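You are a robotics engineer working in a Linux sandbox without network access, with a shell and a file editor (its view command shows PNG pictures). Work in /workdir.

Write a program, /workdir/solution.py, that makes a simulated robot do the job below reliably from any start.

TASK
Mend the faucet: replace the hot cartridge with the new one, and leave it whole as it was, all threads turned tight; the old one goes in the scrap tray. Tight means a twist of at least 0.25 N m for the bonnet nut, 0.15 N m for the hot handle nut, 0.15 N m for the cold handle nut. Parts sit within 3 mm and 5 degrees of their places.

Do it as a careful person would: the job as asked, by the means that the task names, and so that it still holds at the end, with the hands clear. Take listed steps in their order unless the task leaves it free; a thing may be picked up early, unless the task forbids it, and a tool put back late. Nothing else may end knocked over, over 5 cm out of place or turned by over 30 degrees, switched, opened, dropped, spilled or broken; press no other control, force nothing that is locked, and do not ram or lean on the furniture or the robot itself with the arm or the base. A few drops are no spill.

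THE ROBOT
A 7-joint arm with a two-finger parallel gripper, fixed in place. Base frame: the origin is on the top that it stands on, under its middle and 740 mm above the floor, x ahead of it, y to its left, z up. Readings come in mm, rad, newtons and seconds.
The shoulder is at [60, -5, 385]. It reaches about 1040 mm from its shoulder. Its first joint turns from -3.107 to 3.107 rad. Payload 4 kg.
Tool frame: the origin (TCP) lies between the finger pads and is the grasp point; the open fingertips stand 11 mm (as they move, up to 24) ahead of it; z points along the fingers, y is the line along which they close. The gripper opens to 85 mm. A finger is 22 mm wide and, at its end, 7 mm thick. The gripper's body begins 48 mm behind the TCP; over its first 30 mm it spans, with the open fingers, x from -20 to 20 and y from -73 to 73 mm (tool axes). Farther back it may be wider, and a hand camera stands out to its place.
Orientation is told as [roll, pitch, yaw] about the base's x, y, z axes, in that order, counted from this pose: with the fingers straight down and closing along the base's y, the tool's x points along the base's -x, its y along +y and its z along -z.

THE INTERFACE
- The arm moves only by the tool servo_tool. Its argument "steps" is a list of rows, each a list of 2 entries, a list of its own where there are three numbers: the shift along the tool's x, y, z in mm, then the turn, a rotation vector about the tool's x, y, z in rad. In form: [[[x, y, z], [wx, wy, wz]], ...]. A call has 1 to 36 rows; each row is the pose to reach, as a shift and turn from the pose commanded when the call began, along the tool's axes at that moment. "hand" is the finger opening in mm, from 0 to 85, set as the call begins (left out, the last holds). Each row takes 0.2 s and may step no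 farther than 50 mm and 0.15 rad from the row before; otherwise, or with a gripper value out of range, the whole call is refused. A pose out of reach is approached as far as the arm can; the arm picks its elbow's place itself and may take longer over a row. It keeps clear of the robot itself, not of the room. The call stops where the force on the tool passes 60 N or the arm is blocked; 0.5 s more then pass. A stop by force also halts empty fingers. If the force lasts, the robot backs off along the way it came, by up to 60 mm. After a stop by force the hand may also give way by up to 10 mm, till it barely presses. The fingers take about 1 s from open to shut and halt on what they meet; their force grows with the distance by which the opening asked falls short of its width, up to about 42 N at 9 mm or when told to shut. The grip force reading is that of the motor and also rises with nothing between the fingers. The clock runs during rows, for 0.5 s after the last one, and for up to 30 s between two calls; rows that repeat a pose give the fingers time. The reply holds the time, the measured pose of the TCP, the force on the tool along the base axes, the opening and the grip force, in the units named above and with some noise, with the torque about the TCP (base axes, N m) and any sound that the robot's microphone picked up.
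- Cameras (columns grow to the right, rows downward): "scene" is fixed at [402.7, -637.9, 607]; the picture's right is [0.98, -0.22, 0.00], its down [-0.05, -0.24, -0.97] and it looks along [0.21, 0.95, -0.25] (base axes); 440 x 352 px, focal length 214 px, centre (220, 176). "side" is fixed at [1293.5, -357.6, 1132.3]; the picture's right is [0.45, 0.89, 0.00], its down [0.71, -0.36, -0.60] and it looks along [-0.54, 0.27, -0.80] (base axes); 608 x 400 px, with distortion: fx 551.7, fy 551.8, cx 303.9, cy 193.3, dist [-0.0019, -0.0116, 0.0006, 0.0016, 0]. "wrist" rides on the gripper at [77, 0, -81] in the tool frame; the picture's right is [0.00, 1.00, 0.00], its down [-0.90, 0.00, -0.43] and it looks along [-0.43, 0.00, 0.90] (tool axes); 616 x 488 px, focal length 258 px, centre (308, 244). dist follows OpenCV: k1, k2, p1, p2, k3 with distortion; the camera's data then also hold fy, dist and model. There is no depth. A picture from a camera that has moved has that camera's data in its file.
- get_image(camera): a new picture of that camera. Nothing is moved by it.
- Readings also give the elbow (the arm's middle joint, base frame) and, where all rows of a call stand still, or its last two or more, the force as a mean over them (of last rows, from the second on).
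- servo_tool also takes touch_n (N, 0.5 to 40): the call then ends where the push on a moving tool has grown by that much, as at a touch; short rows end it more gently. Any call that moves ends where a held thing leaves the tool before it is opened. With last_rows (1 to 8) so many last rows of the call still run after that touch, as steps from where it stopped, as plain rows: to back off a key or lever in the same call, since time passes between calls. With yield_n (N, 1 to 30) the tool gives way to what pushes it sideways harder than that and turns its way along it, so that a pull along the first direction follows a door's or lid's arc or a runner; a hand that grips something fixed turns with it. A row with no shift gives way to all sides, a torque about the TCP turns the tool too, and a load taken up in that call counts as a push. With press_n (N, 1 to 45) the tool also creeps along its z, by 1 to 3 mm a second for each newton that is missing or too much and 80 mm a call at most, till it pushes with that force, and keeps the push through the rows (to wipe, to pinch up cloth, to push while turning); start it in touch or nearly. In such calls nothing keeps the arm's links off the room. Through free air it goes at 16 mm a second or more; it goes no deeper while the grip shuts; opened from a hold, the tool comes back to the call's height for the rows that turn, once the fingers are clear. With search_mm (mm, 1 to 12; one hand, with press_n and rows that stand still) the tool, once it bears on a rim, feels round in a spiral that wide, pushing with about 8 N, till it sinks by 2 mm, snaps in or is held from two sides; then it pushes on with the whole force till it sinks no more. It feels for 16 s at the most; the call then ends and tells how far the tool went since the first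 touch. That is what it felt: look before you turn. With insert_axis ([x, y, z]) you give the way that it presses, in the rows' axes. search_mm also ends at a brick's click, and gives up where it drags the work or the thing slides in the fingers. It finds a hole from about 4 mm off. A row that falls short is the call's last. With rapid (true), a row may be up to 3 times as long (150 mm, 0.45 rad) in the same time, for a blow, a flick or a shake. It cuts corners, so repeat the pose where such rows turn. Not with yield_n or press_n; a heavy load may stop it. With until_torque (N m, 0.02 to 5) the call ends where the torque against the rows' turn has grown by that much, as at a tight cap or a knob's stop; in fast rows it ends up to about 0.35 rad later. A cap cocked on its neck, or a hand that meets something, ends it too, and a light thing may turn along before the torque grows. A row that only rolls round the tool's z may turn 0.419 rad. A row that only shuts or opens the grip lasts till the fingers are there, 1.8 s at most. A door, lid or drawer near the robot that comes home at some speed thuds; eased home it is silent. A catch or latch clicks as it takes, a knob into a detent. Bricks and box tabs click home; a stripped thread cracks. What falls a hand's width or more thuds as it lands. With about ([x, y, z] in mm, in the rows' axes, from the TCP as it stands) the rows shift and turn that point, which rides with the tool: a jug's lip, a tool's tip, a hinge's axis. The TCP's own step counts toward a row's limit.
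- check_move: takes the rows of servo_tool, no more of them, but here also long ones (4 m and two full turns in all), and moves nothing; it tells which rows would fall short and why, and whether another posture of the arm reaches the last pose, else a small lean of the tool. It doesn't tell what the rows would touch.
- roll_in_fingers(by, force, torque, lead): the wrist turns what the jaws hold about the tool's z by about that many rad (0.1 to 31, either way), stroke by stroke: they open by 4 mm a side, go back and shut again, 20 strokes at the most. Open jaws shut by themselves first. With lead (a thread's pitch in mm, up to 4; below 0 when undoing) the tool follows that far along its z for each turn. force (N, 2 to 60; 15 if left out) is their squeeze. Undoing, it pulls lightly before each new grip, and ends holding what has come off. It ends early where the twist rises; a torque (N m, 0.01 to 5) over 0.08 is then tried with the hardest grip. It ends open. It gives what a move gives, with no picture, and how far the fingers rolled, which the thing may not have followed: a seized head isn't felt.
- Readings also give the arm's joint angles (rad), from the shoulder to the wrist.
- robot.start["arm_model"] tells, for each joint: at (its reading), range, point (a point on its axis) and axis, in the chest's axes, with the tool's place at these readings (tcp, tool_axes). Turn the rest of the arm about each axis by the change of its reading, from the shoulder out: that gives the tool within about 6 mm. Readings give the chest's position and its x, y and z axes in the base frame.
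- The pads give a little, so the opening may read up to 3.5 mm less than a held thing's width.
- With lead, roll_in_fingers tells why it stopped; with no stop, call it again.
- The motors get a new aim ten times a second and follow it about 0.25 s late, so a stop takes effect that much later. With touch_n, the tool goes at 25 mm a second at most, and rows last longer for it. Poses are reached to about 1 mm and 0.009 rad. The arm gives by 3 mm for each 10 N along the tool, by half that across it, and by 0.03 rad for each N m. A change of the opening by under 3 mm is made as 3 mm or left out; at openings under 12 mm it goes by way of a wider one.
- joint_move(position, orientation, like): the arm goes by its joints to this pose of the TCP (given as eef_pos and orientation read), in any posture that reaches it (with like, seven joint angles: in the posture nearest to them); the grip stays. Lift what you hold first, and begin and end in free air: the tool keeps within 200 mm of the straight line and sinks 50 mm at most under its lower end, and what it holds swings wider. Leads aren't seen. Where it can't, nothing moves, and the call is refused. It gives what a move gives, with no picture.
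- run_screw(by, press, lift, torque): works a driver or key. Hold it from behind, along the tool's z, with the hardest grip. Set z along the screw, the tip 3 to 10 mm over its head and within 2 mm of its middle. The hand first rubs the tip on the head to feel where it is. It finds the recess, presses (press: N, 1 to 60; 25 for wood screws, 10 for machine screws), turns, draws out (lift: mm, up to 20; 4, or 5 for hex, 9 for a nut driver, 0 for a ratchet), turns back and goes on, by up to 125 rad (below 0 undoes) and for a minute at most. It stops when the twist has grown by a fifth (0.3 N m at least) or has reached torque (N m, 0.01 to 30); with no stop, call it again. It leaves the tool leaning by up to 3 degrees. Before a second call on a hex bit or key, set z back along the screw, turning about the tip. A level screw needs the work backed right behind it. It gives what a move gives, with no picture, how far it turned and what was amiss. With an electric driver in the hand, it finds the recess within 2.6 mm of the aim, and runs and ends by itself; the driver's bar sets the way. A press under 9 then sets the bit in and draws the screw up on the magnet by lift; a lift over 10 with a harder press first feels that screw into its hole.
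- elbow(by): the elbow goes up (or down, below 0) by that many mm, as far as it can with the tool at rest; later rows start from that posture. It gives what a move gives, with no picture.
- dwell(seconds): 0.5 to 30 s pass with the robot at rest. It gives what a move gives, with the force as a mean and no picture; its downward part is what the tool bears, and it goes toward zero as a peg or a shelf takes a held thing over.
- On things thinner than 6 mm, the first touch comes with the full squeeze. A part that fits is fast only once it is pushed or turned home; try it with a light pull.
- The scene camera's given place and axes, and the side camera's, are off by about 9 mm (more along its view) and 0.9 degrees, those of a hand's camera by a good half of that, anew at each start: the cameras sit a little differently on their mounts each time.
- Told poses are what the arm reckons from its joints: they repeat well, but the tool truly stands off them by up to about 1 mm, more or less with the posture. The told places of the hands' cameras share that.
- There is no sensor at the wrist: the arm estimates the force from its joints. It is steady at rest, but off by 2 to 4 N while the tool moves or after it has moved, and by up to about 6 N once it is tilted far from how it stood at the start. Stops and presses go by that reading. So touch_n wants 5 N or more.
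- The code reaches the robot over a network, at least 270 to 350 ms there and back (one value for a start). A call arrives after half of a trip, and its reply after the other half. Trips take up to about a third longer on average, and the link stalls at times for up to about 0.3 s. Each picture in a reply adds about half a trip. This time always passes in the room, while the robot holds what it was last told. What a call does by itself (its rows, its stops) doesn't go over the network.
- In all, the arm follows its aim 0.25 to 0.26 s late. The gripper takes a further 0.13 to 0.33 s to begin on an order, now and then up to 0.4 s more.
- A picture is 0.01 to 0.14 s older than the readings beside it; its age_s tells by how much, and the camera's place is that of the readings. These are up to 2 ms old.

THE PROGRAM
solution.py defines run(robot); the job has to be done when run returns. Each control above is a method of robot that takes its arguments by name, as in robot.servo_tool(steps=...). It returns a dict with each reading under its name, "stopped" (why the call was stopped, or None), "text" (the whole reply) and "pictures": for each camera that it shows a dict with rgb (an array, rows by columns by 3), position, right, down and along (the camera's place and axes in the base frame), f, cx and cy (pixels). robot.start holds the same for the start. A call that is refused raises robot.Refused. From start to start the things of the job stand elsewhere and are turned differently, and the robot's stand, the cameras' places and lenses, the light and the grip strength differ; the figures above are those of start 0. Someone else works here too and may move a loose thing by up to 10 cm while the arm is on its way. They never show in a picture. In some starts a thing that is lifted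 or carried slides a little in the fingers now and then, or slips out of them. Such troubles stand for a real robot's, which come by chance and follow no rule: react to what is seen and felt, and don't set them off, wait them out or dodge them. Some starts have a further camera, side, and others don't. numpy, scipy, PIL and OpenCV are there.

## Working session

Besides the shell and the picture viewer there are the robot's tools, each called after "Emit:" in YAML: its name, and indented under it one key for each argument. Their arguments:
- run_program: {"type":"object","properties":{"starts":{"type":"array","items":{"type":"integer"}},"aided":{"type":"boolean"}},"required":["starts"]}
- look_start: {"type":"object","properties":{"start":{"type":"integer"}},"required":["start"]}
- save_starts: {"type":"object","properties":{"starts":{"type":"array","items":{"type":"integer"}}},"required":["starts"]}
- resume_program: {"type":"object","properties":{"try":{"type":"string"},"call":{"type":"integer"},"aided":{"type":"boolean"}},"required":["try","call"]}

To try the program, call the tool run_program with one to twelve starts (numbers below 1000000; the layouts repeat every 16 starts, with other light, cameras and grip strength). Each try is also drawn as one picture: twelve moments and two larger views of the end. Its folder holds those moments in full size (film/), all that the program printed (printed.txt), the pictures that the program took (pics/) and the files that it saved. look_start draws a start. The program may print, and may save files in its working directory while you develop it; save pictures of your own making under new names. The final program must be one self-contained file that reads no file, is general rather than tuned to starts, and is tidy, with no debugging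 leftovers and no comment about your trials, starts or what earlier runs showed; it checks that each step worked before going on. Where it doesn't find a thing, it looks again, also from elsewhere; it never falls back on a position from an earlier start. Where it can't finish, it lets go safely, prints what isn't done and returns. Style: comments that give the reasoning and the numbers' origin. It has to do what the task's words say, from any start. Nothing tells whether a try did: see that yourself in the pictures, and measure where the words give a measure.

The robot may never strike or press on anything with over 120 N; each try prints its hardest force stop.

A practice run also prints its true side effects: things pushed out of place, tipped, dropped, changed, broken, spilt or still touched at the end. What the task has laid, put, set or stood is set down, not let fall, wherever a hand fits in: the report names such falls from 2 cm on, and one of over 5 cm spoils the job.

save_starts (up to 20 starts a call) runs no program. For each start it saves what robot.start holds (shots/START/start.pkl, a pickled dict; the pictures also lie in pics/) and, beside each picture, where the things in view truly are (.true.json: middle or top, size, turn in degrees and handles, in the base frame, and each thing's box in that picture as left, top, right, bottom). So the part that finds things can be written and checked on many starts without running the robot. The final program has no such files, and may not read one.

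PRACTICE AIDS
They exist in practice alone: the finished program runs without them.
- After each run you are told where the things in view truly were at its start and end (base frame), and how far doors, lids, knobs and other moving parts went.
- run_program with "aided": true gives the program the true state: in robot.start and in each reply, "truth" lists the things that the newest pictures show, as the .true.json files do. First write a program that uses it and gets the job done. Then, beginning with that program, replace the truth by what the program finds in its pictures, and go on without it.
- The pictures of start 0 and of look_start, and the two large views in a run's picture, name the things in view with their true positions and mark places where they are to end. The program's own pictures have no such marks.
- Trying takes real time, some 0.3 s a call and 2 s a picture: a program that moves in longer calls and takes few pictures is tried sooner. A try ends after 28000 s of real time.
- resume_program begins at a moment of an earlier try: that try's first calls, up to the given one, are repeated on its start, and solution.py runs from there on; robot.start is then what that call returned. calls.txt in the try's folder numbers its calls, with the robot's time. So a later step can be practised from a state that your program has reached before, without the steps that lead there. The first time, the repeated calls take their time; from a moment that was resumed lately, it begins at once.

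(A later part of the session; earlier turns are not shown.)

```bash
cd /workdir && cat src/c_world.py
```

```text
# ------------------------------------------------------------------------------------------ things

# The faucet's frame stands on the table under the hot valve; x points to the cold one, y away from
# the spout. The sizes of the faucet, its parts, the tray and the leaflet are measured on the things.
VALVE_SPACING = 202.0
DISC_HEIGHT = 142.0
DISC_RADIUS = 8.2
HOT_DISC, COLD_DISC = vec(0, 0, DISC_HEIGHT), vec(VALVE_SPACING, 0, DISC_HEIGHT)
BORE_TOP, STEM_TOP = 78.0, 135.0
TRAY_HALF, TRAY_FLOOR, TRAY_RIM = vec(75, 60), 4.0, 28.0
LEAFLET_HALF, LEAFLET_TOP, LEAFLET_DEPTH = 210.0, vec(0, 150, 263), 190.0


@dataclass(frozen=True, eq=False)
class Part:
    """A part of the hot valve, turned round its z axis. Its frame is at the middle of its foot."""
    name: str
    seat: float          # height of the foot in the whole faucet
    profile: tuple       # (radius, height) of its edges, from the rim of the lower hole to that of the upper
    paints: tuple        # (colour, radius, height) of rings on its coloured faces
    tips: float          # height of the fingertips over the foot when it is gripped from above,
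    width: float         # and the opening then
    waist: float         # height of the middle of its widest stretch, where it is gripped when it has fallen
    rests: tuple         # the tilts, in degrees, of the faces that it can rest on
    spoke: tuple = ()    # profile of the four spokes, if it has any
    cup: bool = False    # whether its upper hole shows through the lower one
    flutes: int = 0      # how many lines along its side stand for its flutes or its streaks of light
    lead: float = 0.0    # pitch of the thread
    tight: float = 0.0   # the task's twist for it, N m

    @property
    def height(self):
        return self.profile[-1][1]

    @property
    def middle(self):
        return self.height / 2 * UP

    @property
    def radius(self):
        return self.spoke[-1][1] if self.spoke else max(radius for radius, _ in self.profile)

    @property
    def least_opening(self):
        """Fingers that close farther than this cannot have it, however it has turned. The pads give by 3.5 mm."""
        return max(min(self.height, 2 * self.profile[-2][0]) - 4, 3)

    @property
    def size(self):
        """How far it reaches from its middle."""
        return max(self.radius, self.height / 2)

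    @property
    def overhang(self):
        """How far its middle can stand out over an edge; its weight is at its waist."""
        return abs(self.height / 2 - self.waist) + 1

    @cached_property
    def pieces(self):
        """The turned bodies that it is made of: (frame, profile)."""
        ways = ring(1, 4) if self.spoke else []
        return [(ORIGIN, np.array(self.profile))] + [
            (Pose(self.middle, rot(swing(UP, way))), np.array(self.spoke)) for way in ways]

    @cached_property
    def points(self):
        """Points on all its rims."""
        return np.vstack([frame.out(ring(radius, 16, z)) for frame, profile in self.pieces for radius, z in profile])

    def contains(self, points):
        """Which points lie inside it, by more than the few tenths that keep its own edges outside."""
        inside = False
        for frame, profile in self.pieces:
            x, y, z = np.moveaxis(frame.into(points), -1, 0)
            radius = np.interp(z, profile[:, 1], profile[:, 0]) - 0.4
            inside |= (np.hypot(x, y) < radius) & (z > profile[0, 1] + 0.3) & (z < profile[-1, 1] - 0.3)
        return inside

    def solids(self, place):
        """Cylinders that enclose it at this place."""
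        steps = [((self.radius, 0), (0, self.height))] if self.spoke else zip(self.profile, self.profile[1:])
        return [post(place, 0, 0, max(r0, r1), z0, z1) for (r0, z0), (r1, z1) in steps if z1 > z0]

    def resting(self, attitude, spot):
        """Its place in this attitude, with its middle over the spot and its lowest point level with it."""
        return Pose(spot - attitude @ self.middle * [1, 1, 0] - (self.points @ attitude[2]).min() * UP, attitude)

    def turned_over(self, place):
        return place @ Pose(2 * self.middle, rot([np.pi, 0, 0]))

    @cached_property
    def attitudes(self):
        """The ways that it can come to rest, upright first, so finely stepped that its ends move by 6 mm."""
        yaws = np.arange(0, TURN / 4 if self.spoke else TURN, 6 / self.size)
        return [rot(yaw * UP) @ rot([0, np.radians(tilt), 0])
                for tilt in self.rests for yaw in (yaws if self.spoke or tilt % 180 else [0])]


NUT = Part("handle nut", 128, ((3.1, 0), (11.8, 0), (12.1, 11.3), (9, 14), (DISC_RADIUS, 14)),
           (("scarlet", 7.6, 14), ("scarlet", 6, 14), ("grey", 7.5, 0)),
           tips=2.5, width=25, waist=7, rests=(0, 90, 180), flutes=16, lead=0.8, tight=0.15)
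HANDLE = Part("cross handle", 114, ((5, 0), (9.8, 0), (9.8, 14), (4.1, 14)), (),
              tips=2.8, width=31, waist=7, rests=(0,), spoke=((3.7, 10), (3.7, 21), (5, 23), (5, 27), (3, 30)))
BELL = Part("trim bell", 55, ((19.8, 0), (24, 0), (23.2, 39.5), (11.2, 52), (10.5, 55), (7.1, 55)),
            (("black", 8, 0), ("black", 15, 0)),
            tips=23, width=48, waist=22, rests=(0, 91, 134, 180), flutes=6)
BONNET = Part("bonnet nut", 64, ((15.5, 0), (19, 0), (19, 24.5), (17, 29), (6.9, 29)),
              (("brass", 17, 0), ("brass", 19, 8), ("brass", 19, 20), ("brass", 12, 29)),
              tips=14, width=38.5, waist=13, rests=(0, 90, 180), cup=True, flutes=10, lead=1.5, tight=0.25)
NEW = Part("new cartridge", 56,
           ((11, 0), (11, 18), (11, 26.5), (11, 33), (6.1, 33), (6.1, 57), (3.8, 57), (3.8, 69), (2.5, 69),
            (2.5, 78.5)),
           (("white", 11, 12), ("scarlet", 11, 21), ("scarlet", 11, 23.5), ("white", 8.6, 33), ("brass", 6.1, 41),
            ("brass", 6.1, 50), ("brass", 3.8, 63)),
           tips=38, width=12.8, waist=22, rests=(0, 90))
# The old cartridge has the same shape, but is green with verdigris.
OLD = replace(NEW, name="old cartridge", paints=(("green", 11, 30), ("green", 6.1, 45), ("green", 3.8, 63)))
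COVERS = (NUT, HANDLE, BELL, BONNET)


class Solid(namedtuple("Solid", "pose half radius height")):
    """A prism that stands on its pose. Its base is a rectangle of these half sides, grown by the radius."""

    @property
    def top(self):
        return self.pose.p[2] + self.height

    def points(self, margin):
        """Points whose hull is the prism, widened by the margin."""
        xs, ys = np.outer(self.half, np.linspace(-1, 1, 5))
        core = np.array(list(product(xs, ys, np.linspace(0, self.height, 4))))
        return self.pose.out(core[:, None] + ring(self.radius + margin, 12)).reshape(-1, 3)

    def distance(self, points):
        """How far the points are from it; below zero inside."""
        local = self.pose.into(points)
        beside = abs(local[..., :2]) - self.half
        flat = np.linalg.norm(np.maximum(beside, 0), axis=-1) + np.minimum(beside.max(axis=-1), 0) - self.radius
        tall = abs(local[..., 2] - self.height / 2) - self.height / 2
        return np.hypot(np.maximum(flat, 0), np.maximum(tall, 0)) + np.minimum(np.maximum(flat, tall), 0)


def post(frame, x, y, radius, foot, top):
    """A cylinder along the frame's z axis."""
    return Solid(frame @ upright([x, y, foot]), np.zeros(2), radius, top - foot)


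def block(frame, xs, ys, zs):
    """A box over these ranges of the frame."""
    corner = upright([np.mean(xs), np.mean(ys), zs[0]])
    return Solid(frame @ corner, vec(xs[1] - xs[0], ys[1] - ys[0]) / 2, 0.0, zs[1] - zs[0])


def towering(solid):
    """An upright solid, drawn out to far under the table and over all that lies on it."""
    return solid._replace(pose=solid.pose.raised(-400), height=800)


TABLE = block(ORIGIN, (-2000, 2000), (-2000, 2000), (-40, 0))
ROBOT_STAND = [post(ORIGIN, 0, 0, 114, 0, 13),                         # its flange,
               post(ORIGIN, 0, 0, 86, 13, 66),                         # column,
               block(ORIGIN, (-105, 123), (-132, 217), (65, 102)),     # and plate,
               post(ORIGIN, 0, 0, 65, 102, 300),                       # the arm's first link,
               post(ORIGIN, -60, 172, 35, 102, 900)]                   # and the camera post
# The stand with 40 mm or more on the table's side: no place to park a part, as it could roll under the plate.
STAND_ZONE = block(ORIGIN, (-150, 165), (-150, 270), (0, 105))


def deck_board(faucet):
    return block(faucet, (-48, 250), (-50, 50), (34, 53))


def deck_solids(faucet):
    """The board and its two legs."""
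    return [deck_board(faucet)] + [block(faucet, xs, (-50, 50), (0, 35)) for xs in ((-48, -24), (226, 250))]


def spout_run(faucet):
    return Solid(faucet @ upright([VALVE_SPACING / 2, -50, 128]), vec(0, 47), 11, 34)


def faucet_solids(faucet):
    """All of the faucet that stays in place."""
    middle = VALVE_SPACING / 2
    return [*deck_solids(faucet),
            block(faucet, (-78, -48), (-20, 20), (0, 6)),              # the tabs that bolt the deck down
            block(faucet, (250, 280), (-20, 20), (0, 6)),
            block(faucet, (-10, 212), (-7, 7), (0, 35)),               # the pipe under the deck
            post(faucet, 0, 0, 26, 35, 55),                            # the hot valve's body
            post(faucet, 0, 0, 18, 55, 76),
            post(faucet, VALVE_SPACING, 0, 30, 35, DISC_HEIGHT),       # the cold valve
            post(faucet, middle, 0, 26, 35, 64),                       # the spout's foot, riser, run and outlet
            post(faucet, middle, 0, 14, 64, 150),
            spout_run(faucet),
            post(faucet, middle, -97, 13, 94, 150)]


def wall_gap(faucet, points):
    """The least distance of points from the wall behind the faucet, and from its shelves at the elbow's height."""
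    wall, shelves = (block(faucet, (-2000, 2000), (y, 900), (z, 1200)) for y, z in ((535, 0), (385, 760)))
    return min(wall.distance(points).min(), shelves.distance(points).min())


def tray_floor(tray):
    return block(tray, *np.outer(TRAY_HALF, [-1, 1]), (0, TRAY_FLOOR))


def tray_solids(tray):
    """The tray's four walls."""
    (x, y), wall = TRAY_HALF, 6
    sides = [((-x, -x + wall), (-y, y)), ((x - wall, x), (-y, y)), ((-x, x), (-y, -y + wall)), ((-x, x), (y - wall, y))]
    return [block(tray, xs, ys, (0, TRAY_RIM)) for xs, ys in sides]


def leaflet_solids(leaflet):
    """The flat base, the sheet that leans over it, and the room between its struts. The frame is on the fold."""
    span = (-LEAFLET_HALF, LEAFLET_HALF)
    sheet = leaflet @ Pose(np.zeros(3), rot(swing(UP, unit(LEAFLET_TOP))))
    return [block(leaflet, span, (0, LEAFLET_DEPTH), (-1, 0)),
            block(sheet, span, (-3, 7), (0, np.linalg.norm(LEAFLET_TOP))),
            block(sheet, (-128, 128), (0, 155), (0, 210))]


# A finger is 22 wide.
PAD_HALF = 11.0
# A part that is tilted by less than this stands; one that is within this of half a turn stands on its head.
STANDING = 0.25


def on_end(place):
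    return not STANDING < place.tilt < np.pi - STANDING


def hand_boxes(opening):
    """Boxes (x, y and z ranges in the tool frame) round the fingers, the palm, the cameras and the wrist."""
    y, z = opening / 2, tip_lead(opening)
    finger = [((-PAD_HALF, PAD_HALF), (y, y + 8), (z - 10, z)),
              ((-PAD_HALF, PAD_HALF), (y, y + 14), (z - 30, z - 10)),
              ((-14, 14), (y, y + 20), (z - 42, z - 30)),
              ((-20, 20), (y - 3, y + 32), (z - 70, z - 42)),
              ((-20, 20), (20, max(y + 32, 66)), (-95, -55))]
    return (finger + [(xs, (-ys[1], -ys[0]), zs) for xs, ys, zs in finger]
            + [((-38, 38), (-43, 43), (-130, -58)), ((60, 112), (-22, 22), (-118, -68)),
               ((-58, 89), (-48, 48), (-175, -122)), ((-48, 48), (-48, 48), (-330, -175))])


@lru_cache
def hand_points(opening):
    """Points on those boxes: 7 mm apart on the pads, and coarser with the distance from the TCP."""
    clouds = []
    for box in hand_boxes(opening):
        spacing = 7 + 0.12 * max(-box[2][1], 0)
        axes = [np.linspace(low, high, int((high - low) / spacing) + 2) for low, high in box]
        grid = np.stack(np.meshgrid(*axes), axis=-1)
        surface = np.ones(grid.shape[:3], bool)
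        surface[1:-1, 1:-1, 1:-1] = False
        clouds.append(grid[surface])
    return np.vstack(clouds)


def clearance(solids, poses, points):
    """The least distance to any solid of points that ride on these poses, or 40 if there is more room than that."""
    cloud, least = np.vstack([pose.out(points) for pose in poses]), 40.0
    for solid in solids:
        # Only the points near the sphere round a solid can matter.
        reach = np.hypot(np.hypot(*solid.half) + solid.radius, solid.height / 2) + max(least, 0)
        offsets = cloud - solid.pose.out(solid.height / 2 * UP)
        least = solid.distance(cloud[np.einsum("ij,ij->i", offsets, offsets) < reach ** 2]).min(initial=least)
    return least


class Grip(namedtuple("Grip", "part held width spare", defaults=[12])):
    """How the pads have a part: its frame in the tool's, the opening then, and each finger's play on the way."""

    @property
    def opening(self):
        return round(self.width + 2 * self.spare)

    @property
    def body(self):
        """The part's points in the tool frame."""
        return self.held.out(self.part.points)

    @property
    def way_in(self):
        """From this far back the fingertips are 12 mm short of the part."""
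        return tip_lead(self.width) - self.body[:, 2].min() + 12


def grip_on(part, place, R, aside=0.0, higher=0.0, next_up=UP):
    """The tool's pose with the axes R on a part, and the grip.

    The pads reach 6 mm past the grip's point on the part's axis, or sit aside or higher by so much. The
    fingertips' corners stay off what the part rests on now, and off what it will rest on once the direction
    next_up has been turned upward.
    """
    by_spokes = part.spoke and abs(R[:, 1] @ place.R[:, :2]).max() > 0.9
    standing = place.tilt < STANDING and not by_spokes
    if standing:
        gap = part.tips + higher
        point, width = gap + 6, part.width if higher >= 0 else 2 * part.radius
    elif abs(R[:, 1] @ place.axis) > 0.9:
        point, width, gap = part.height / 2, part.height, 2.5
    else:
        point, width, gap = part.waist, max(2 * part.radius, part.width), 2.5
    point, body = place.out(point * UP), place.out(part.points)

    def fingertips(offset):
        """The point between the fingertips, this far to one side of the grip's point."""
        tips = point - R @ [offset, 0, -6]
        for up in (UP, next_up):
            tips += up * max((body @ up).min() + gap + PAD_HALF * abs(R[:, 0] @ up) - tips @ up, 0)
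        return tips

    def inset(tips):
        """How far inside the pads' border the grip's point lies."""
        x, _, z = (tips - point) @ R
        return round(min(z, PAD_HALF - abs(x)), 1)

    # Leaning pads come lowest with one corner, so that is where they get most of a low part.
    tips = max((fingertips(aside + shift) for shift in ((0,) if standing else (0, 3, -3, 6, -6))), key=inset)
    pose = leaned_into_reach(Pose(tips - tip_lead(width) * R[:, 2], R))
    return pose, Grip(part, pose.inverse() @ place, width)
```

```bash
cd /workdir && cat src/d_vision.py
```

```text
# ------------------------------------------------------------------------------------------ vision

@dataclass(frozen=True, eq=False)
class View:
    """One wrist picture, with the tool's pose and opening then, and solids that count as hiding what is behind.

    Brightness and colour cast differ from camera to camera, so the colour maps are scaled by the wood of the
    table. Each ramps from 0 to 1 in the gap between its own material's value and that of the next one.
    """
    picture: dict
    tool: Pose
    opening: float
    mount_error: Pose
    screens: tuple = ()
    blurs: dict = field(default_factory=dict, init=False)

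    @cached_property
    def rgb(self):
        return self.picture["rgb"].astype(np.float32)

    @cached_property
    def told(self):
        axes = np.column_stack([self.picture[name] for name in ("right", "down", "along")])
        return Pose(np.array(self.picture["position"], float), Rotation.from_matrix(axes).as_matrix())

    @cached_property
    def camera(self):
        """The camera's told place, corrected by the error of its mount."""
        return self.told @ self.mount_error

    def project(self, points, camera=None):
        """The pixels that show these points."""
        local = (camera or self.camera).into(points)
        centre = vec(self.picture["cx"], self.picture["cy"]) - 0.5
        return centre + self.picture["f"] * local[..., :2] / np.maximum(local[..., 2:], 1e-3)

    def sample(self, image, points):
        """The image where it shows these points; NaN beyond its border."""
        pixels = self.project(points).astype(np.float32)
        if not pixels.size:
            return np.zeros(pixels.shape[:-1] + image.shape[2:])
        flat = pixels.reshape(-1, pixels.shape[-2], 2)
        values = cv2.remap(np.float32(image), flat, None, cv2.INTER_LINEAR, borderValue=(np.nan,) * 4)
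        return values.reshape(pixels.shape[:-1] + image.shape[2:])

    def blot(self, image, bodies):
        """The image with NaN where it shows these convex bodies, each given by its points."""
        image = np.array(image, np.float32)
        for points in bodies:
            pixels = self.project(points[self.camera.into(points)[:, 2] > 3])
            if len(pixels):
                cv2.fillConvexPoly(image, cv2.convexHull(pixels.round().astype(np.int32)), np.nan)
        return image

    @cached_property
    def clear(self):
        """1 where the picture shows the room, NaN where the hand or a screen may hide it."""
        hand = [self.tool.out(list(product(*box))) for box in hand_boxes(self.opening)[:-3]]
        return self.blot(np.ones(self.rgb.shape[:2]), hand + [solid.points(1) for solid in self.screens])

    def share(self, amount):
        """A colour difference as a share of the brightness, so that shade does not change it."""
        return amount / (self.rgb.sum(axis=2) + 30)

    @cached_property
    def red(self):
        """About 0.45 on red paint, 0 on white, metal and wood, whose green lies midway from red to blue."""
        r, g, b = np.moveaxis(self.rgb, 2, 0)
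        return np.maximum(self.share(r - g - abs(g - b)), 0)

    @cached_property
    def blue(self):
        return np.maximum(self.share(self.rgb[..., 2] - self.rgb[..., 0]), 0)

    @cached_property
    def warmth(self):
        """Red over blue, scaled so that the wood, which fills most of a picture, has 1 under any cast."""
        smooth = cv2.GaussianBlur(self.rgb, (0, 0), 0.7) + 12
        warmth = np.log(smooth[..., 0] / smooth[..., 2]) * self.clear
        return warmth / max(np.nanpercentile(warmth, 65), 0.2)

    @cached_property
    def light(self):
        """Brightness, scaled so that the wood has 1."""
        light = self.rgb.mean(axis=2)
        return light / np.median(light[self.warmth > 0.8])

    @cached_property
    def grey(self):
        return ramp(self.warmth, 0.8, 0.55)

    @cached_property
    def white(self):
        return self.grey * ramp(self.light, 0.65, 0.95)

    @cached_property
    def black(self):
        return self.grey * ramp(self.light, 0.95, 0.65)

    @cached_property
    def flush(self):
        """Red over green, scaled so that the wood has 1."""
        smooth = cv2.GaussianBlur(self.rgb, (0, 0), 0.7) + 12
        flush = np.log(smooth[..., 0] / smooth[..., 1]) * self.clear
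        return flush / max(np.median(flush[self.warmth > 0.8]), 0.08)

    @cached_property
    def scarlet(self):
        return ramp(self.flush, 1.6, 2.4)

    @cached_property
    def brass(self):
        return ramp(self.warmth, 1.45, 1.85) * ramp(self.red, 0.3, 0.2)

    @cached_property
    def green(self):
        return ramp(self.flush, 0.6, 0.3) * ramp(self.warmth, 0.4, 0.6)

    @cached_property
    def edges(self):
        """Each pixel's edge as a vector at twice its angle, so that light to dark equals dark to light.

        Its length is a half at a change of 4 % a pixel, which is well over the wood's grain, and 1 at most.
        """
        logs = np.log(cv2.GaussianBlur(self.rgb, (0, 0), 0.8) + 15)
        dx, dy = (cv2.Sobel(logs, -1, *order) / 8 for order in ((1, 0), (0, 1)))
        doubled = np.dstack([(dx * dx - dy * dy).mean(axis=2), (2 * dx * dy).mean(axis=2)])
        size = np.linalg.norm(doubled, axis=2, keepdims=True) + 1e-12
        return doubled / (size + 0.04 * np.sqrt(size))

    def blurred_edges(self, pixels):
        """The edges, spread so that an outline finds them from this far off."""
        if pixels not in self.blurs:
            edges = cv2.GaussianBlur(self.edges, (0, 0), pixels) if pixels else self.edges
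            self.blurs[pixels] = edges * self.clear[..., None]
        return self.blurs[pixels]

    @cached_property
    def clutter(self):
        """Strong edges, less most of those that all run one way, as a shadow's border does."""
        size = np.linalg.norm(self.edges, axis=2, keepdims=True) + 1e-9
        strong = ramp(size, 0.4, 0.7)
        aligned = np.linalg.norm(cv2.GaussianBlur(self.edges / size * strong, (0, 0), 5), axis=2)
        share = aligned / (cv2.GaussianBlur(strong, (0, 0), 5) + 1e-6)
        return strong[..., 0] * (1 - 0.7 * share ** 2) * self.clear


def ramp(values, zero, one):
    """0 up to the value zero, 1 from the value one on, and linear between them."""
    return np.clip((values - zero) / (one - zero), 0, 1)


def level_grid(centre, half, step):
    """Points on a level square round the centre, as rows by columns by 3."""
    offsets = np.arange(-half, half + step / 2, step)
    return centre + np.stack([*np.meshgrid(offsets, offsets), np.zeros((len(offsets),) * 2)], axis=-1)


def peaks(scores, spacing, floor, count):
    """Indices of the highest local maxima above the floor, best first."""
    found = np.argwhere((scores == ndimage.maximum_filter(scores, spacing)) & (scores > floor))
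    return [tuple(index) for index in sorted(found, key=lambda index: -scores[tuple(index)])[:count]]


def find_discs(view, colour, near, within):
    """Centres of the coloured index discs, taken to be level with the point near, best first."""
    grid = level_grid(near, within + 14, 1.0)
    patch = np.nan_to_num(view.sample(colour, grid))
    distance = np.linalg.norm(level_grid(np.zeros(3), 14, 1.0), axis=2)
    inside, outside = distance < DISC_RADIUS, (distance > DISC_RADIUS + 2) & (distance < 14)
    scores = cv2.filter2D(patch, -1, inside / inside.sum() - 2 * outside / outside.sum())
    centres = [fit_disc(view, colour, grid[index]) for index in peaks(scores, 15, 0.05, 4)]
    return [centre for centre in centres if centre is not None and np.linalg.norm(centre - near) < within]


def fit_disc(view, colour, centre):
    """The centre of the circle where the colour ends, or None if that is no circle of the right size."""
    spokes, radii = ring(1.0, 36), np.arange(5.5, 12, 0.1)
    for _ in range(3):
        profiles = np.nan_to_num(view.sample(colour, centre + spokes[:, None] * radii[:, None]))
        ends = radii[ndimage.gaussian_filter1d(profiles, 5, axis=1, order=1).argmin(axis=1)]
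        design = np.column_stack([spokes[:, :2], np.ones(len(spokes))])
        fit = optimize.least_squares(lambda x: design @ x - ends, [0, 0, DISC_RADIUS], loss="cauchy", f_scale=0.3)
        centre = centre + vec(*fit.x[:2], 0)
    is_round = np.median(abs(fit.fun)) < 0.4
    return centre if is_round and abs(fit.x[2] - DISC_RADIUS) < 1.1 else None


def spot_faucet(view):
    """Frames of the faucet that this picture allows: a red and a blue disc, the valves' distance apart.

    Before it is calibrated, the camera's mount can put that distance off by a centimetre.
    """
    below = vec(*view.camera.p[:2], DISC_HEIGHT)
    hots, colds = (find_discs(view, colour, below, 550) for colour in (view.red, view.blue))
    return [upright(hot * [1, 1, 0], np.arctan2(*(cold - hot)[1::-1])) for hot in hots for cold in colds
            if abs(np.linalg.norm(cold - hot) - VALVE_SPACING) < 14]


def calibrate(sightings, faucet):
    """Fits the camera's mount and the faucet's frame to sightings of the discs: (view, disc, pixel).

    Returns both, and the median miss in pixels. The mount is told to be off by about 5 mm and 0.01 rad.
    """
    def unpack(x):
        return Pose(x[:3] * 5, rot(x[3:6] * 0.01)), upright(vec(x[6], x[7], 0), x[8])

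    def misses(x):
        error, frame = unpack(x)
        seen = [view.project(frame.out(disc), view.told @ error) - pixel for view, disc, pixel in sightings]
        return np.r_[np.ravel(seen), 0.4 * x[:6]]

    fit = optimize.least_squares(misses, np.r_[np.zeros(6), faucet.p[:2], faucet.yaw], loss="soft_l1")
    return *unpack(fit.x), np.median(abs(fit.fun[:-6]))


def spread(points, places):
    """The points of a thing at each of its possible places, given as rows of x, y and yaw."""
    x, y, yaw = places.T[:, :, None]
    cos, sin = np.cos(yaw), np.sin(yaw)
    return np.stack([x + cos * points[:, 0] - sin * points[:, 1], y + sin * points[:, 0] + cos * points[:, 1],
                     np.broadcast_to(points[:, 2], (len(places), len(points)))], axis=-1)


def climb(score, start, steps, rounds=4, count=5):
    """The best parameters near the start, on ever finer grids, and their score."""
    offsets = np.array(list(product(*[np.linspace(-step, step, count) for step in steps])))
    for scale in 0.5 ** np.arange(rounds):
        scores = score(start + offsets * scale)
        start = start + offsets[scores.argmax()] * scale
    return start, scores.max()


def fit_patch(views, colour, frame, border, xs, ys, yaws):
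    """Finds a thing of one colour by its border: points on it, and the ways outward from them.

    The grids are in the frame. The score is the colour's mean step across the border in the picture
    that shows it best, so a border half out of sight scores a half at most.
    """
    def steps(places, width):
        sides = [frame.out(spread(border[0] + side * width * border[1], places)) for side in (-1, 1)]
        seen = [[view.sample(getattr(view, colour), points) for points in sides] for view in views]
        return np.array([np.nan_to_num(inner - outer).mean(axis=1) for inner, outer in seen])

    places, spacing = np.array(list(product(xs, ys, yaws))), [grid[1] - grid[0] for grid in (xs, ys, yaws)]
    scores = np.concatenate([steps(some, spacing[0]).sum(axis=0) for some in np.array_split(places, 20)])
    start = places[scores.argmax()]
    best, _ = climb(lambda near: sum(steps(near, width).sum(axis=0) for width in (2, 5, 10)), start, spacing)
    return frame @ upright([*best[:2], 0], best[2]), steps(best[None], 6).max()


def polygon_border(corners, count):
    """Points along the lines from corner to corner, and the ways to their right within the polygon's plane."""
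    corners = np.array(corners, float)
    normal = unit(np.cross(corners[1] - corners[0], corners[2] - corners[1]))
    shares = np.linspace(0.08, 0.92, count)[:, None]
    lines = list(zip(corners, corners[1:]))
    return (np.vstack([a + shares * (b - a) for a, b in lines]),
            np.repeat([unit(np.cross(b - a, normal)) for a, b in lines], count, axis=0))


def find_tray(views, near, within):
    """The black tray's frame, and its score. Its border is taken a little under the rim."""
    (x, y), z = TRAY_HALF - 2, TRAY_RIM - 6
    border = polygon_border([(x, y, z), (-x, y, z), (-x, -y, z), (x, -y, z), (x, y, z)], 6)
    grid = np.arange(-within, within + 1, 16.0)
    return fit_patch(views, "black", upright(near), border, grid, grid, np.arange(0, np.pi, np.pi / 12))


def find_leaflet(views, faucet):
    """The leaflet leans behind the faucet and faces it; its lower edge and the foot of its sides are sought."""
    foot, rise = vec(LEAFLET_HALF, 0, 0), 0.5 * LEAFLET_TOP
    border = polygon_border([rise - foot, -foot, foot, rise + foot], 9)
    return fit_patch(views, "white", faucet, border, np.arange(-400, 601, 16.0), np.arange(60, 420, 16.0),
                     np.arange(-0.6, 0.61, 0.08))


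def find_table_edge(views, faucet):
    """How far the table reaches in front of the faucet: the one line there that all pictures agree on."""
    xs, ys = np.arange(-200, 500, 5.0), np.arange(-75, -400, -1.0)
    grid = faucet.out(np.stack([*np.meshgrid(xs, ys), np.zeros((len(ys), len(xs)))], axis=-1))
    strips = np.array([view.sample(view.light * view.clear, grid) for view in views])
    slopes = np.nan_to_num(np.clip(strips[:, :-6] - strips[:, 6:], -0.15, 0.15)).sum(axis=(0, 2))
    return ys[3 + abs(slopes).argmax()]


def outline(part, eye, spacing):
    """The edges of a part that an eye in its frame sees: points, and the piece of line that each stands for."""
    points, lines = [], []
    for frame, profile in part.pieces:
        x, y, z = frame.into(eye)
        rims = profile[profile[:, 0] > 3] if frame.axis[2] > 0.5 else []
        own = [ring(radius, int(TURN * radius / spacing) + 4, height) for radius, height in rims]
        ways = [np.cross(UP, rim) * TURN / len(rim) for rim in own]
        for (r0, z0), (r1, z1) in zip(profile, profile[1:]):
            # A cone's flank is seen edge on where its normal is square to the line of sight.
            cosine = (r0 + (r1 - r0) * (z - z0) / (z1 - z0)) / (np.hypot(x, y) + 1e-9) if z1 > z0 else 1
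            count = int(np.hypot(r1 - r0, z1 - z0) / spacing) + 1
            flanks = np.arctan2(y, x) + vec(-1, 1) * np.arccos(cosine) if abs(cosine) < 1 else []
            for angle in [*flanks, *np.linspace(0, TURN, part.flutes * (z1 > z0 + 5), endpoint=False)]:
                a, b = (vec(r * np.cos(angle), r * np.sin(angle), h) for r, h in ((r0, z0), (r1, z1)))
                own.append(a + np.outer(np.arange(0.5, count), b - a) / count)
                ways.append(np.tile((b - a) / count, (count, 1)))
        points += [frame.out(piece) for piece in own]
        lines += [piece @ frame.R.T for piece in ways]
    points, lines = np.vstack(points), np.vstack(lines)
    seen = in_sight(part, points, eye)
    return points[seen], lines[seen]


def in_sight(part, points, eye):
    """Which of the part's own points it does not hide from the eye."""
    ways = unit(eye - points)[:, None] * vec(1.5, 3, 5, 8, 12, 17, 24, 33, 45)[:, None]
    seen = ~part.contains(points[:, None] + ways).any(axis=1)
    if part.cup and eye[2] < 0:
        exits = points + (eye - points) * points[:, 2:] / (points[:, 2:] - eye[2])
        seen |= (np.hypot(*points.T[:2]) < part.profile[-1][0] + 0.1) & (np.hypot(*exits.T[:2]) < part.profile[0][0])
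    return seen


def unhidden(points, eye, solids):
    """Which points no solid hides from the eye."""
    seen = np.ones(len(points), bool)
    for solid in solids:
        way = points[:, None] + (eye - points)[:, None] * np.linspace(0.15, 0.9, 16)[:, None] ** 2
        seen &= solid.distance(way).min(axis=1) > 0
    return seen


class Sketch:
    """What one picture would show of a part at a place, for scoring small motions of the part.

    A motion is a row of six: a shift, and a turn about the part's middle.
    """

    def __init__(self, view, part, place, solids=(), spacing=2.0):
        self.view, self.pivot = view, place.out(part.middle)
        eye = place.into(view.camera.p)
        points, lines = outline(part, eye, spacing)
        drawn = view.project(place.out(points + lines)) - view.project(place.out(points))
        self.scale = view.picture["f"] / max(view.camera.into(self.pivot)[2], 1)
        self.whole = np.linalg.norm(drawn, axis=1).sum() / self.scale
        seen = unhidden(place.out(points), view.camera.p, solids)
        self.points, drawn = place.out(points[seen]), drawn[seen]
        self.lengths = np.linalg.norm(drawn, axis=1) / self.scale
        doubled = 2 * np.arctan2(drawn[:, 1], drawn[:, 0])
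        self.normals = -np.column_stack([np.cos(doubled), np.sin(doubled)])
        rings = [(colour, ring(radius, 12, height)) for colour, radius, height in part.paints]
        rings = [(colour, place.out(dots[in_sight(part, dots, eye)])) for colour, dots in rings]
        self.paints = [(getattr(view, colour), dots[unhidden(dots, view.camera.p, solids)]) for colour, dots in rings]

    def sample(self, image, points, motions):
        """The image at the points, in one row for each motion."""
        turns = Rotation.from_rotvec(motions[:, 3:]).as_matrix()
        moved = (points - self.pivot) @ turns.transpose(0, 2, 1) + (self.pivot + motions[:, :3])[:, None]
        return self.view.sample(image, moved)

    def edge_hits(self, motions, blur):
        """Up to 1 where an edge runs along the outline, down to -1 where one crosses it; the blur is in mm."""
        image = self.view.blurred_edges(min(round(blur * self.scale), 6))
        return (self.sample(image, self.points, motions) * self.normals).sum(axis=2)

    def score(self, motions, blur):
        """Evidence for the part, in mm of matched outline.

        What is in the picture but does not match counts against it. A dot of colour weighs as much as 2 mm.
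        """
        score = np.nan_to_num(self.edge_hits(motions, blur) - 0.15 / (1 + blur)) @ self.lengths
        for image, dots in self.paints:
            score += 2 * np.nan_to_num(self.sample(image, dots, motions) - 0.35).sum(axis=1)
        return score

    def tally(self):
        """The length of outline that is matched, that is in the picture, and that there is."""
        hits = self.edge_hits(np.zeros((1, 6)), 0)[0]
        shown = np.isfinite(hits)
        return hits[shown] @ self.lengths[shown], self.lengths[shown].sum(), self.whole


# A place for a part, its score, the share of the outline in view that is matched, and the share that is in view.
Fit = namedtuple("Fit", "place score agreement shown")
NO_FIT = Fit(None, 0.0, 0.0, 0.0)
# The share that has to be matched, and the share that leaves no doubt. It is 0.3 to 0.7 where the part is.
MATCH, CLEAR_MATCH = 0.25, 0.35


def freedoms(shifts=(), turns=()):
    """The shifts and the turns as rows of motions."""
    return np.array([np.r_[shift, 0, 0, 0] for shift in shifts] + [np.r_[0, 0, 0, turn] for turn in turns])


def refine(views, part, place, free, solids=()):
    """Moves the place within the freedoms, rows of motions that span the search, to fit the pictures."""
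    for blur, share in ((2, 1), (1, 0.4), (0, 0.15)):
        sketches = [Sketch(view, part, place, solids) for view in views]
        best, score = climb(lambda mix: sum(sketch.score(mix @ free, blur) for sketch in sketches),
                            np.zeros(len(free)), np.full(len(free), share), 3, 5 if len(free) < 5 else 3)
        motion, pivot = best @ free, sketches[0].pivot
        place = Pose(pivot + motion[:3] + rot(motion[3:]) @ (place.p - pivot), rot(motion[3:]) @ place.R)
    matched, shown, whole = np.sum([Sketch(view, part, place, solids).tally() for view in views], axis=0)
    return Fit(place, score, matched / max(shown, 1), shown / whole)


def shows_underside(views, handle):
    """The handle's hole is 8.5 wide on top, and chamfered to about 10 below."""
    radii, widths = np.arange(2, 7.5, 0.1), []
    rays = handle.out(ring(1.0, 36)[:, None] * radii[:, None] + HANDLE.height * UP)
    for view in views:
        profiles = view.sample(view.light * view.clear, rays)
        off_face = abs(profiles - profiles[:, -8:].mean(axis=1, keepdims=True))
        ends = np.where(off_face > 0.45 * np.median(off_face[:, :8]), radii, 0).max(axis=1)
        widths += [np.percentile(ends[:18] + ends[18:], 75)] if ends.all() else []
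    return bool(widths) and np.median(widths) > 9.25


def looks_new(views, cartridge, solids):
    """A third or more of the new cartridge's shank shows as bright brass, and none of the old one's."""
    shank = replace(NEW, paints=tuple(paint for paint in NEW.paints if paint[0] == "brass"))
    brass = np.concatenate([view.sample(image, dots) for view in views
                            for image, dots in Sketch(view, shank, cartridge, solids).paints])
    return np.nansum(brass) > 0.1 * np.isfinite(brass).sum()


def odd_spots(views, grid, top, size, solids):
    """Where on a top the pictures show clutter of this size that no solid accounts for: (strength, spot)."""
    level = top.top
    bodies = [np.maximum(solid.points(4), [-np.inf, -np.inf, level]) for solid in solids if solid.top > level + 1]
    seen = np.array([view.sample(view.blot(view.clutter, bodies), grid + (level + size) * UP) for view in views])
    blur = (3 + size / 2) / np.linalg.norm(grid[0, 1] - grid[0, 0])
    amount = ndimage.gaussian_filter(np.nansum(seen, axis=0), blur)
    weight = ndimage.gaussian_filter(np.isfinite(seen).sum(axis=0, dtype=float), blur)
    density = amount / (weight + 0.5) * (top.distance(grid + level * UP) < 1)
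    return [(density[index], grid[index] + (level + size) * UP) for index in peaks(density, 11, 0.02, 12)]


def views_of(views, point, solids):
    """The three nearest pictures that show the room round the point."""
    probes = point + ring(12, 6)
    showing = [view for view in views
               if (np.isfinite(view.sample(view.clear, probes)) & unhidden(probes, view.camera.p, solids)).any()]
    return sorted(showing, key=lambda view: np.linalg.norm(view.camera.p - point))[:3]


def propped(part, spot, solids):
    """The attitudes of a long or wide part that leans, its weight low, on whatever stands next to the spot."""
    ways = ring(1, 24)
    room = np.min([solid.distance(spot + 15 * (ways + UP)) for solid in solids if solid.top > spot[2] + 10], axis=0)
    hinge = np.cross(UP, unit(room @ ways + 1e-9))
    tilts = (0.45, 0.9) if part.size > 25 and room.min() < part.size else ()
    attitudes = (rot(tilt * hinge) @ attitude for tilt in tilts for attitude in part.attitudes)
    return [attitude for attitude in attitudes if part.resting(attitude, np.zeros(3)).out(part.waist * UP)[2] < 36]


def scan(views, part, attitudes, spot, top, solids):
    """The three likeliest places of the part on a top, within about its own size of the spot."""
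    shifts = level_grid(np.zeros(3), 12 + 3 * (part.size // 5), 3.0).reshape(-1, 3)
    thickness = min(part.radius, part.height / 2)
    room = np.min([solid.distance(spot + shifts + thickness * UP) for solid in solids], axis=0)
    shifts = shifts[(top.distance(spot + shifts) < part.overhang) & (room > 2)]
    options = []
    for attitude in attitudes if len(shifts) and views else []:
        # The outline changes little over so short a way, so one sketch serves for all the shifts.
        place = part.resting(attitude, spot)
        scores = sum(Sketch(view, part, place, spacing=4).score(freedoms(shifts), 1.5) for view in views)
        options.append((scores.max(), place.shifted(shifts[scores.argmax()])))
    return [place for _, place in sorted(options, key=lambda option: -option[0])[:3]]
```

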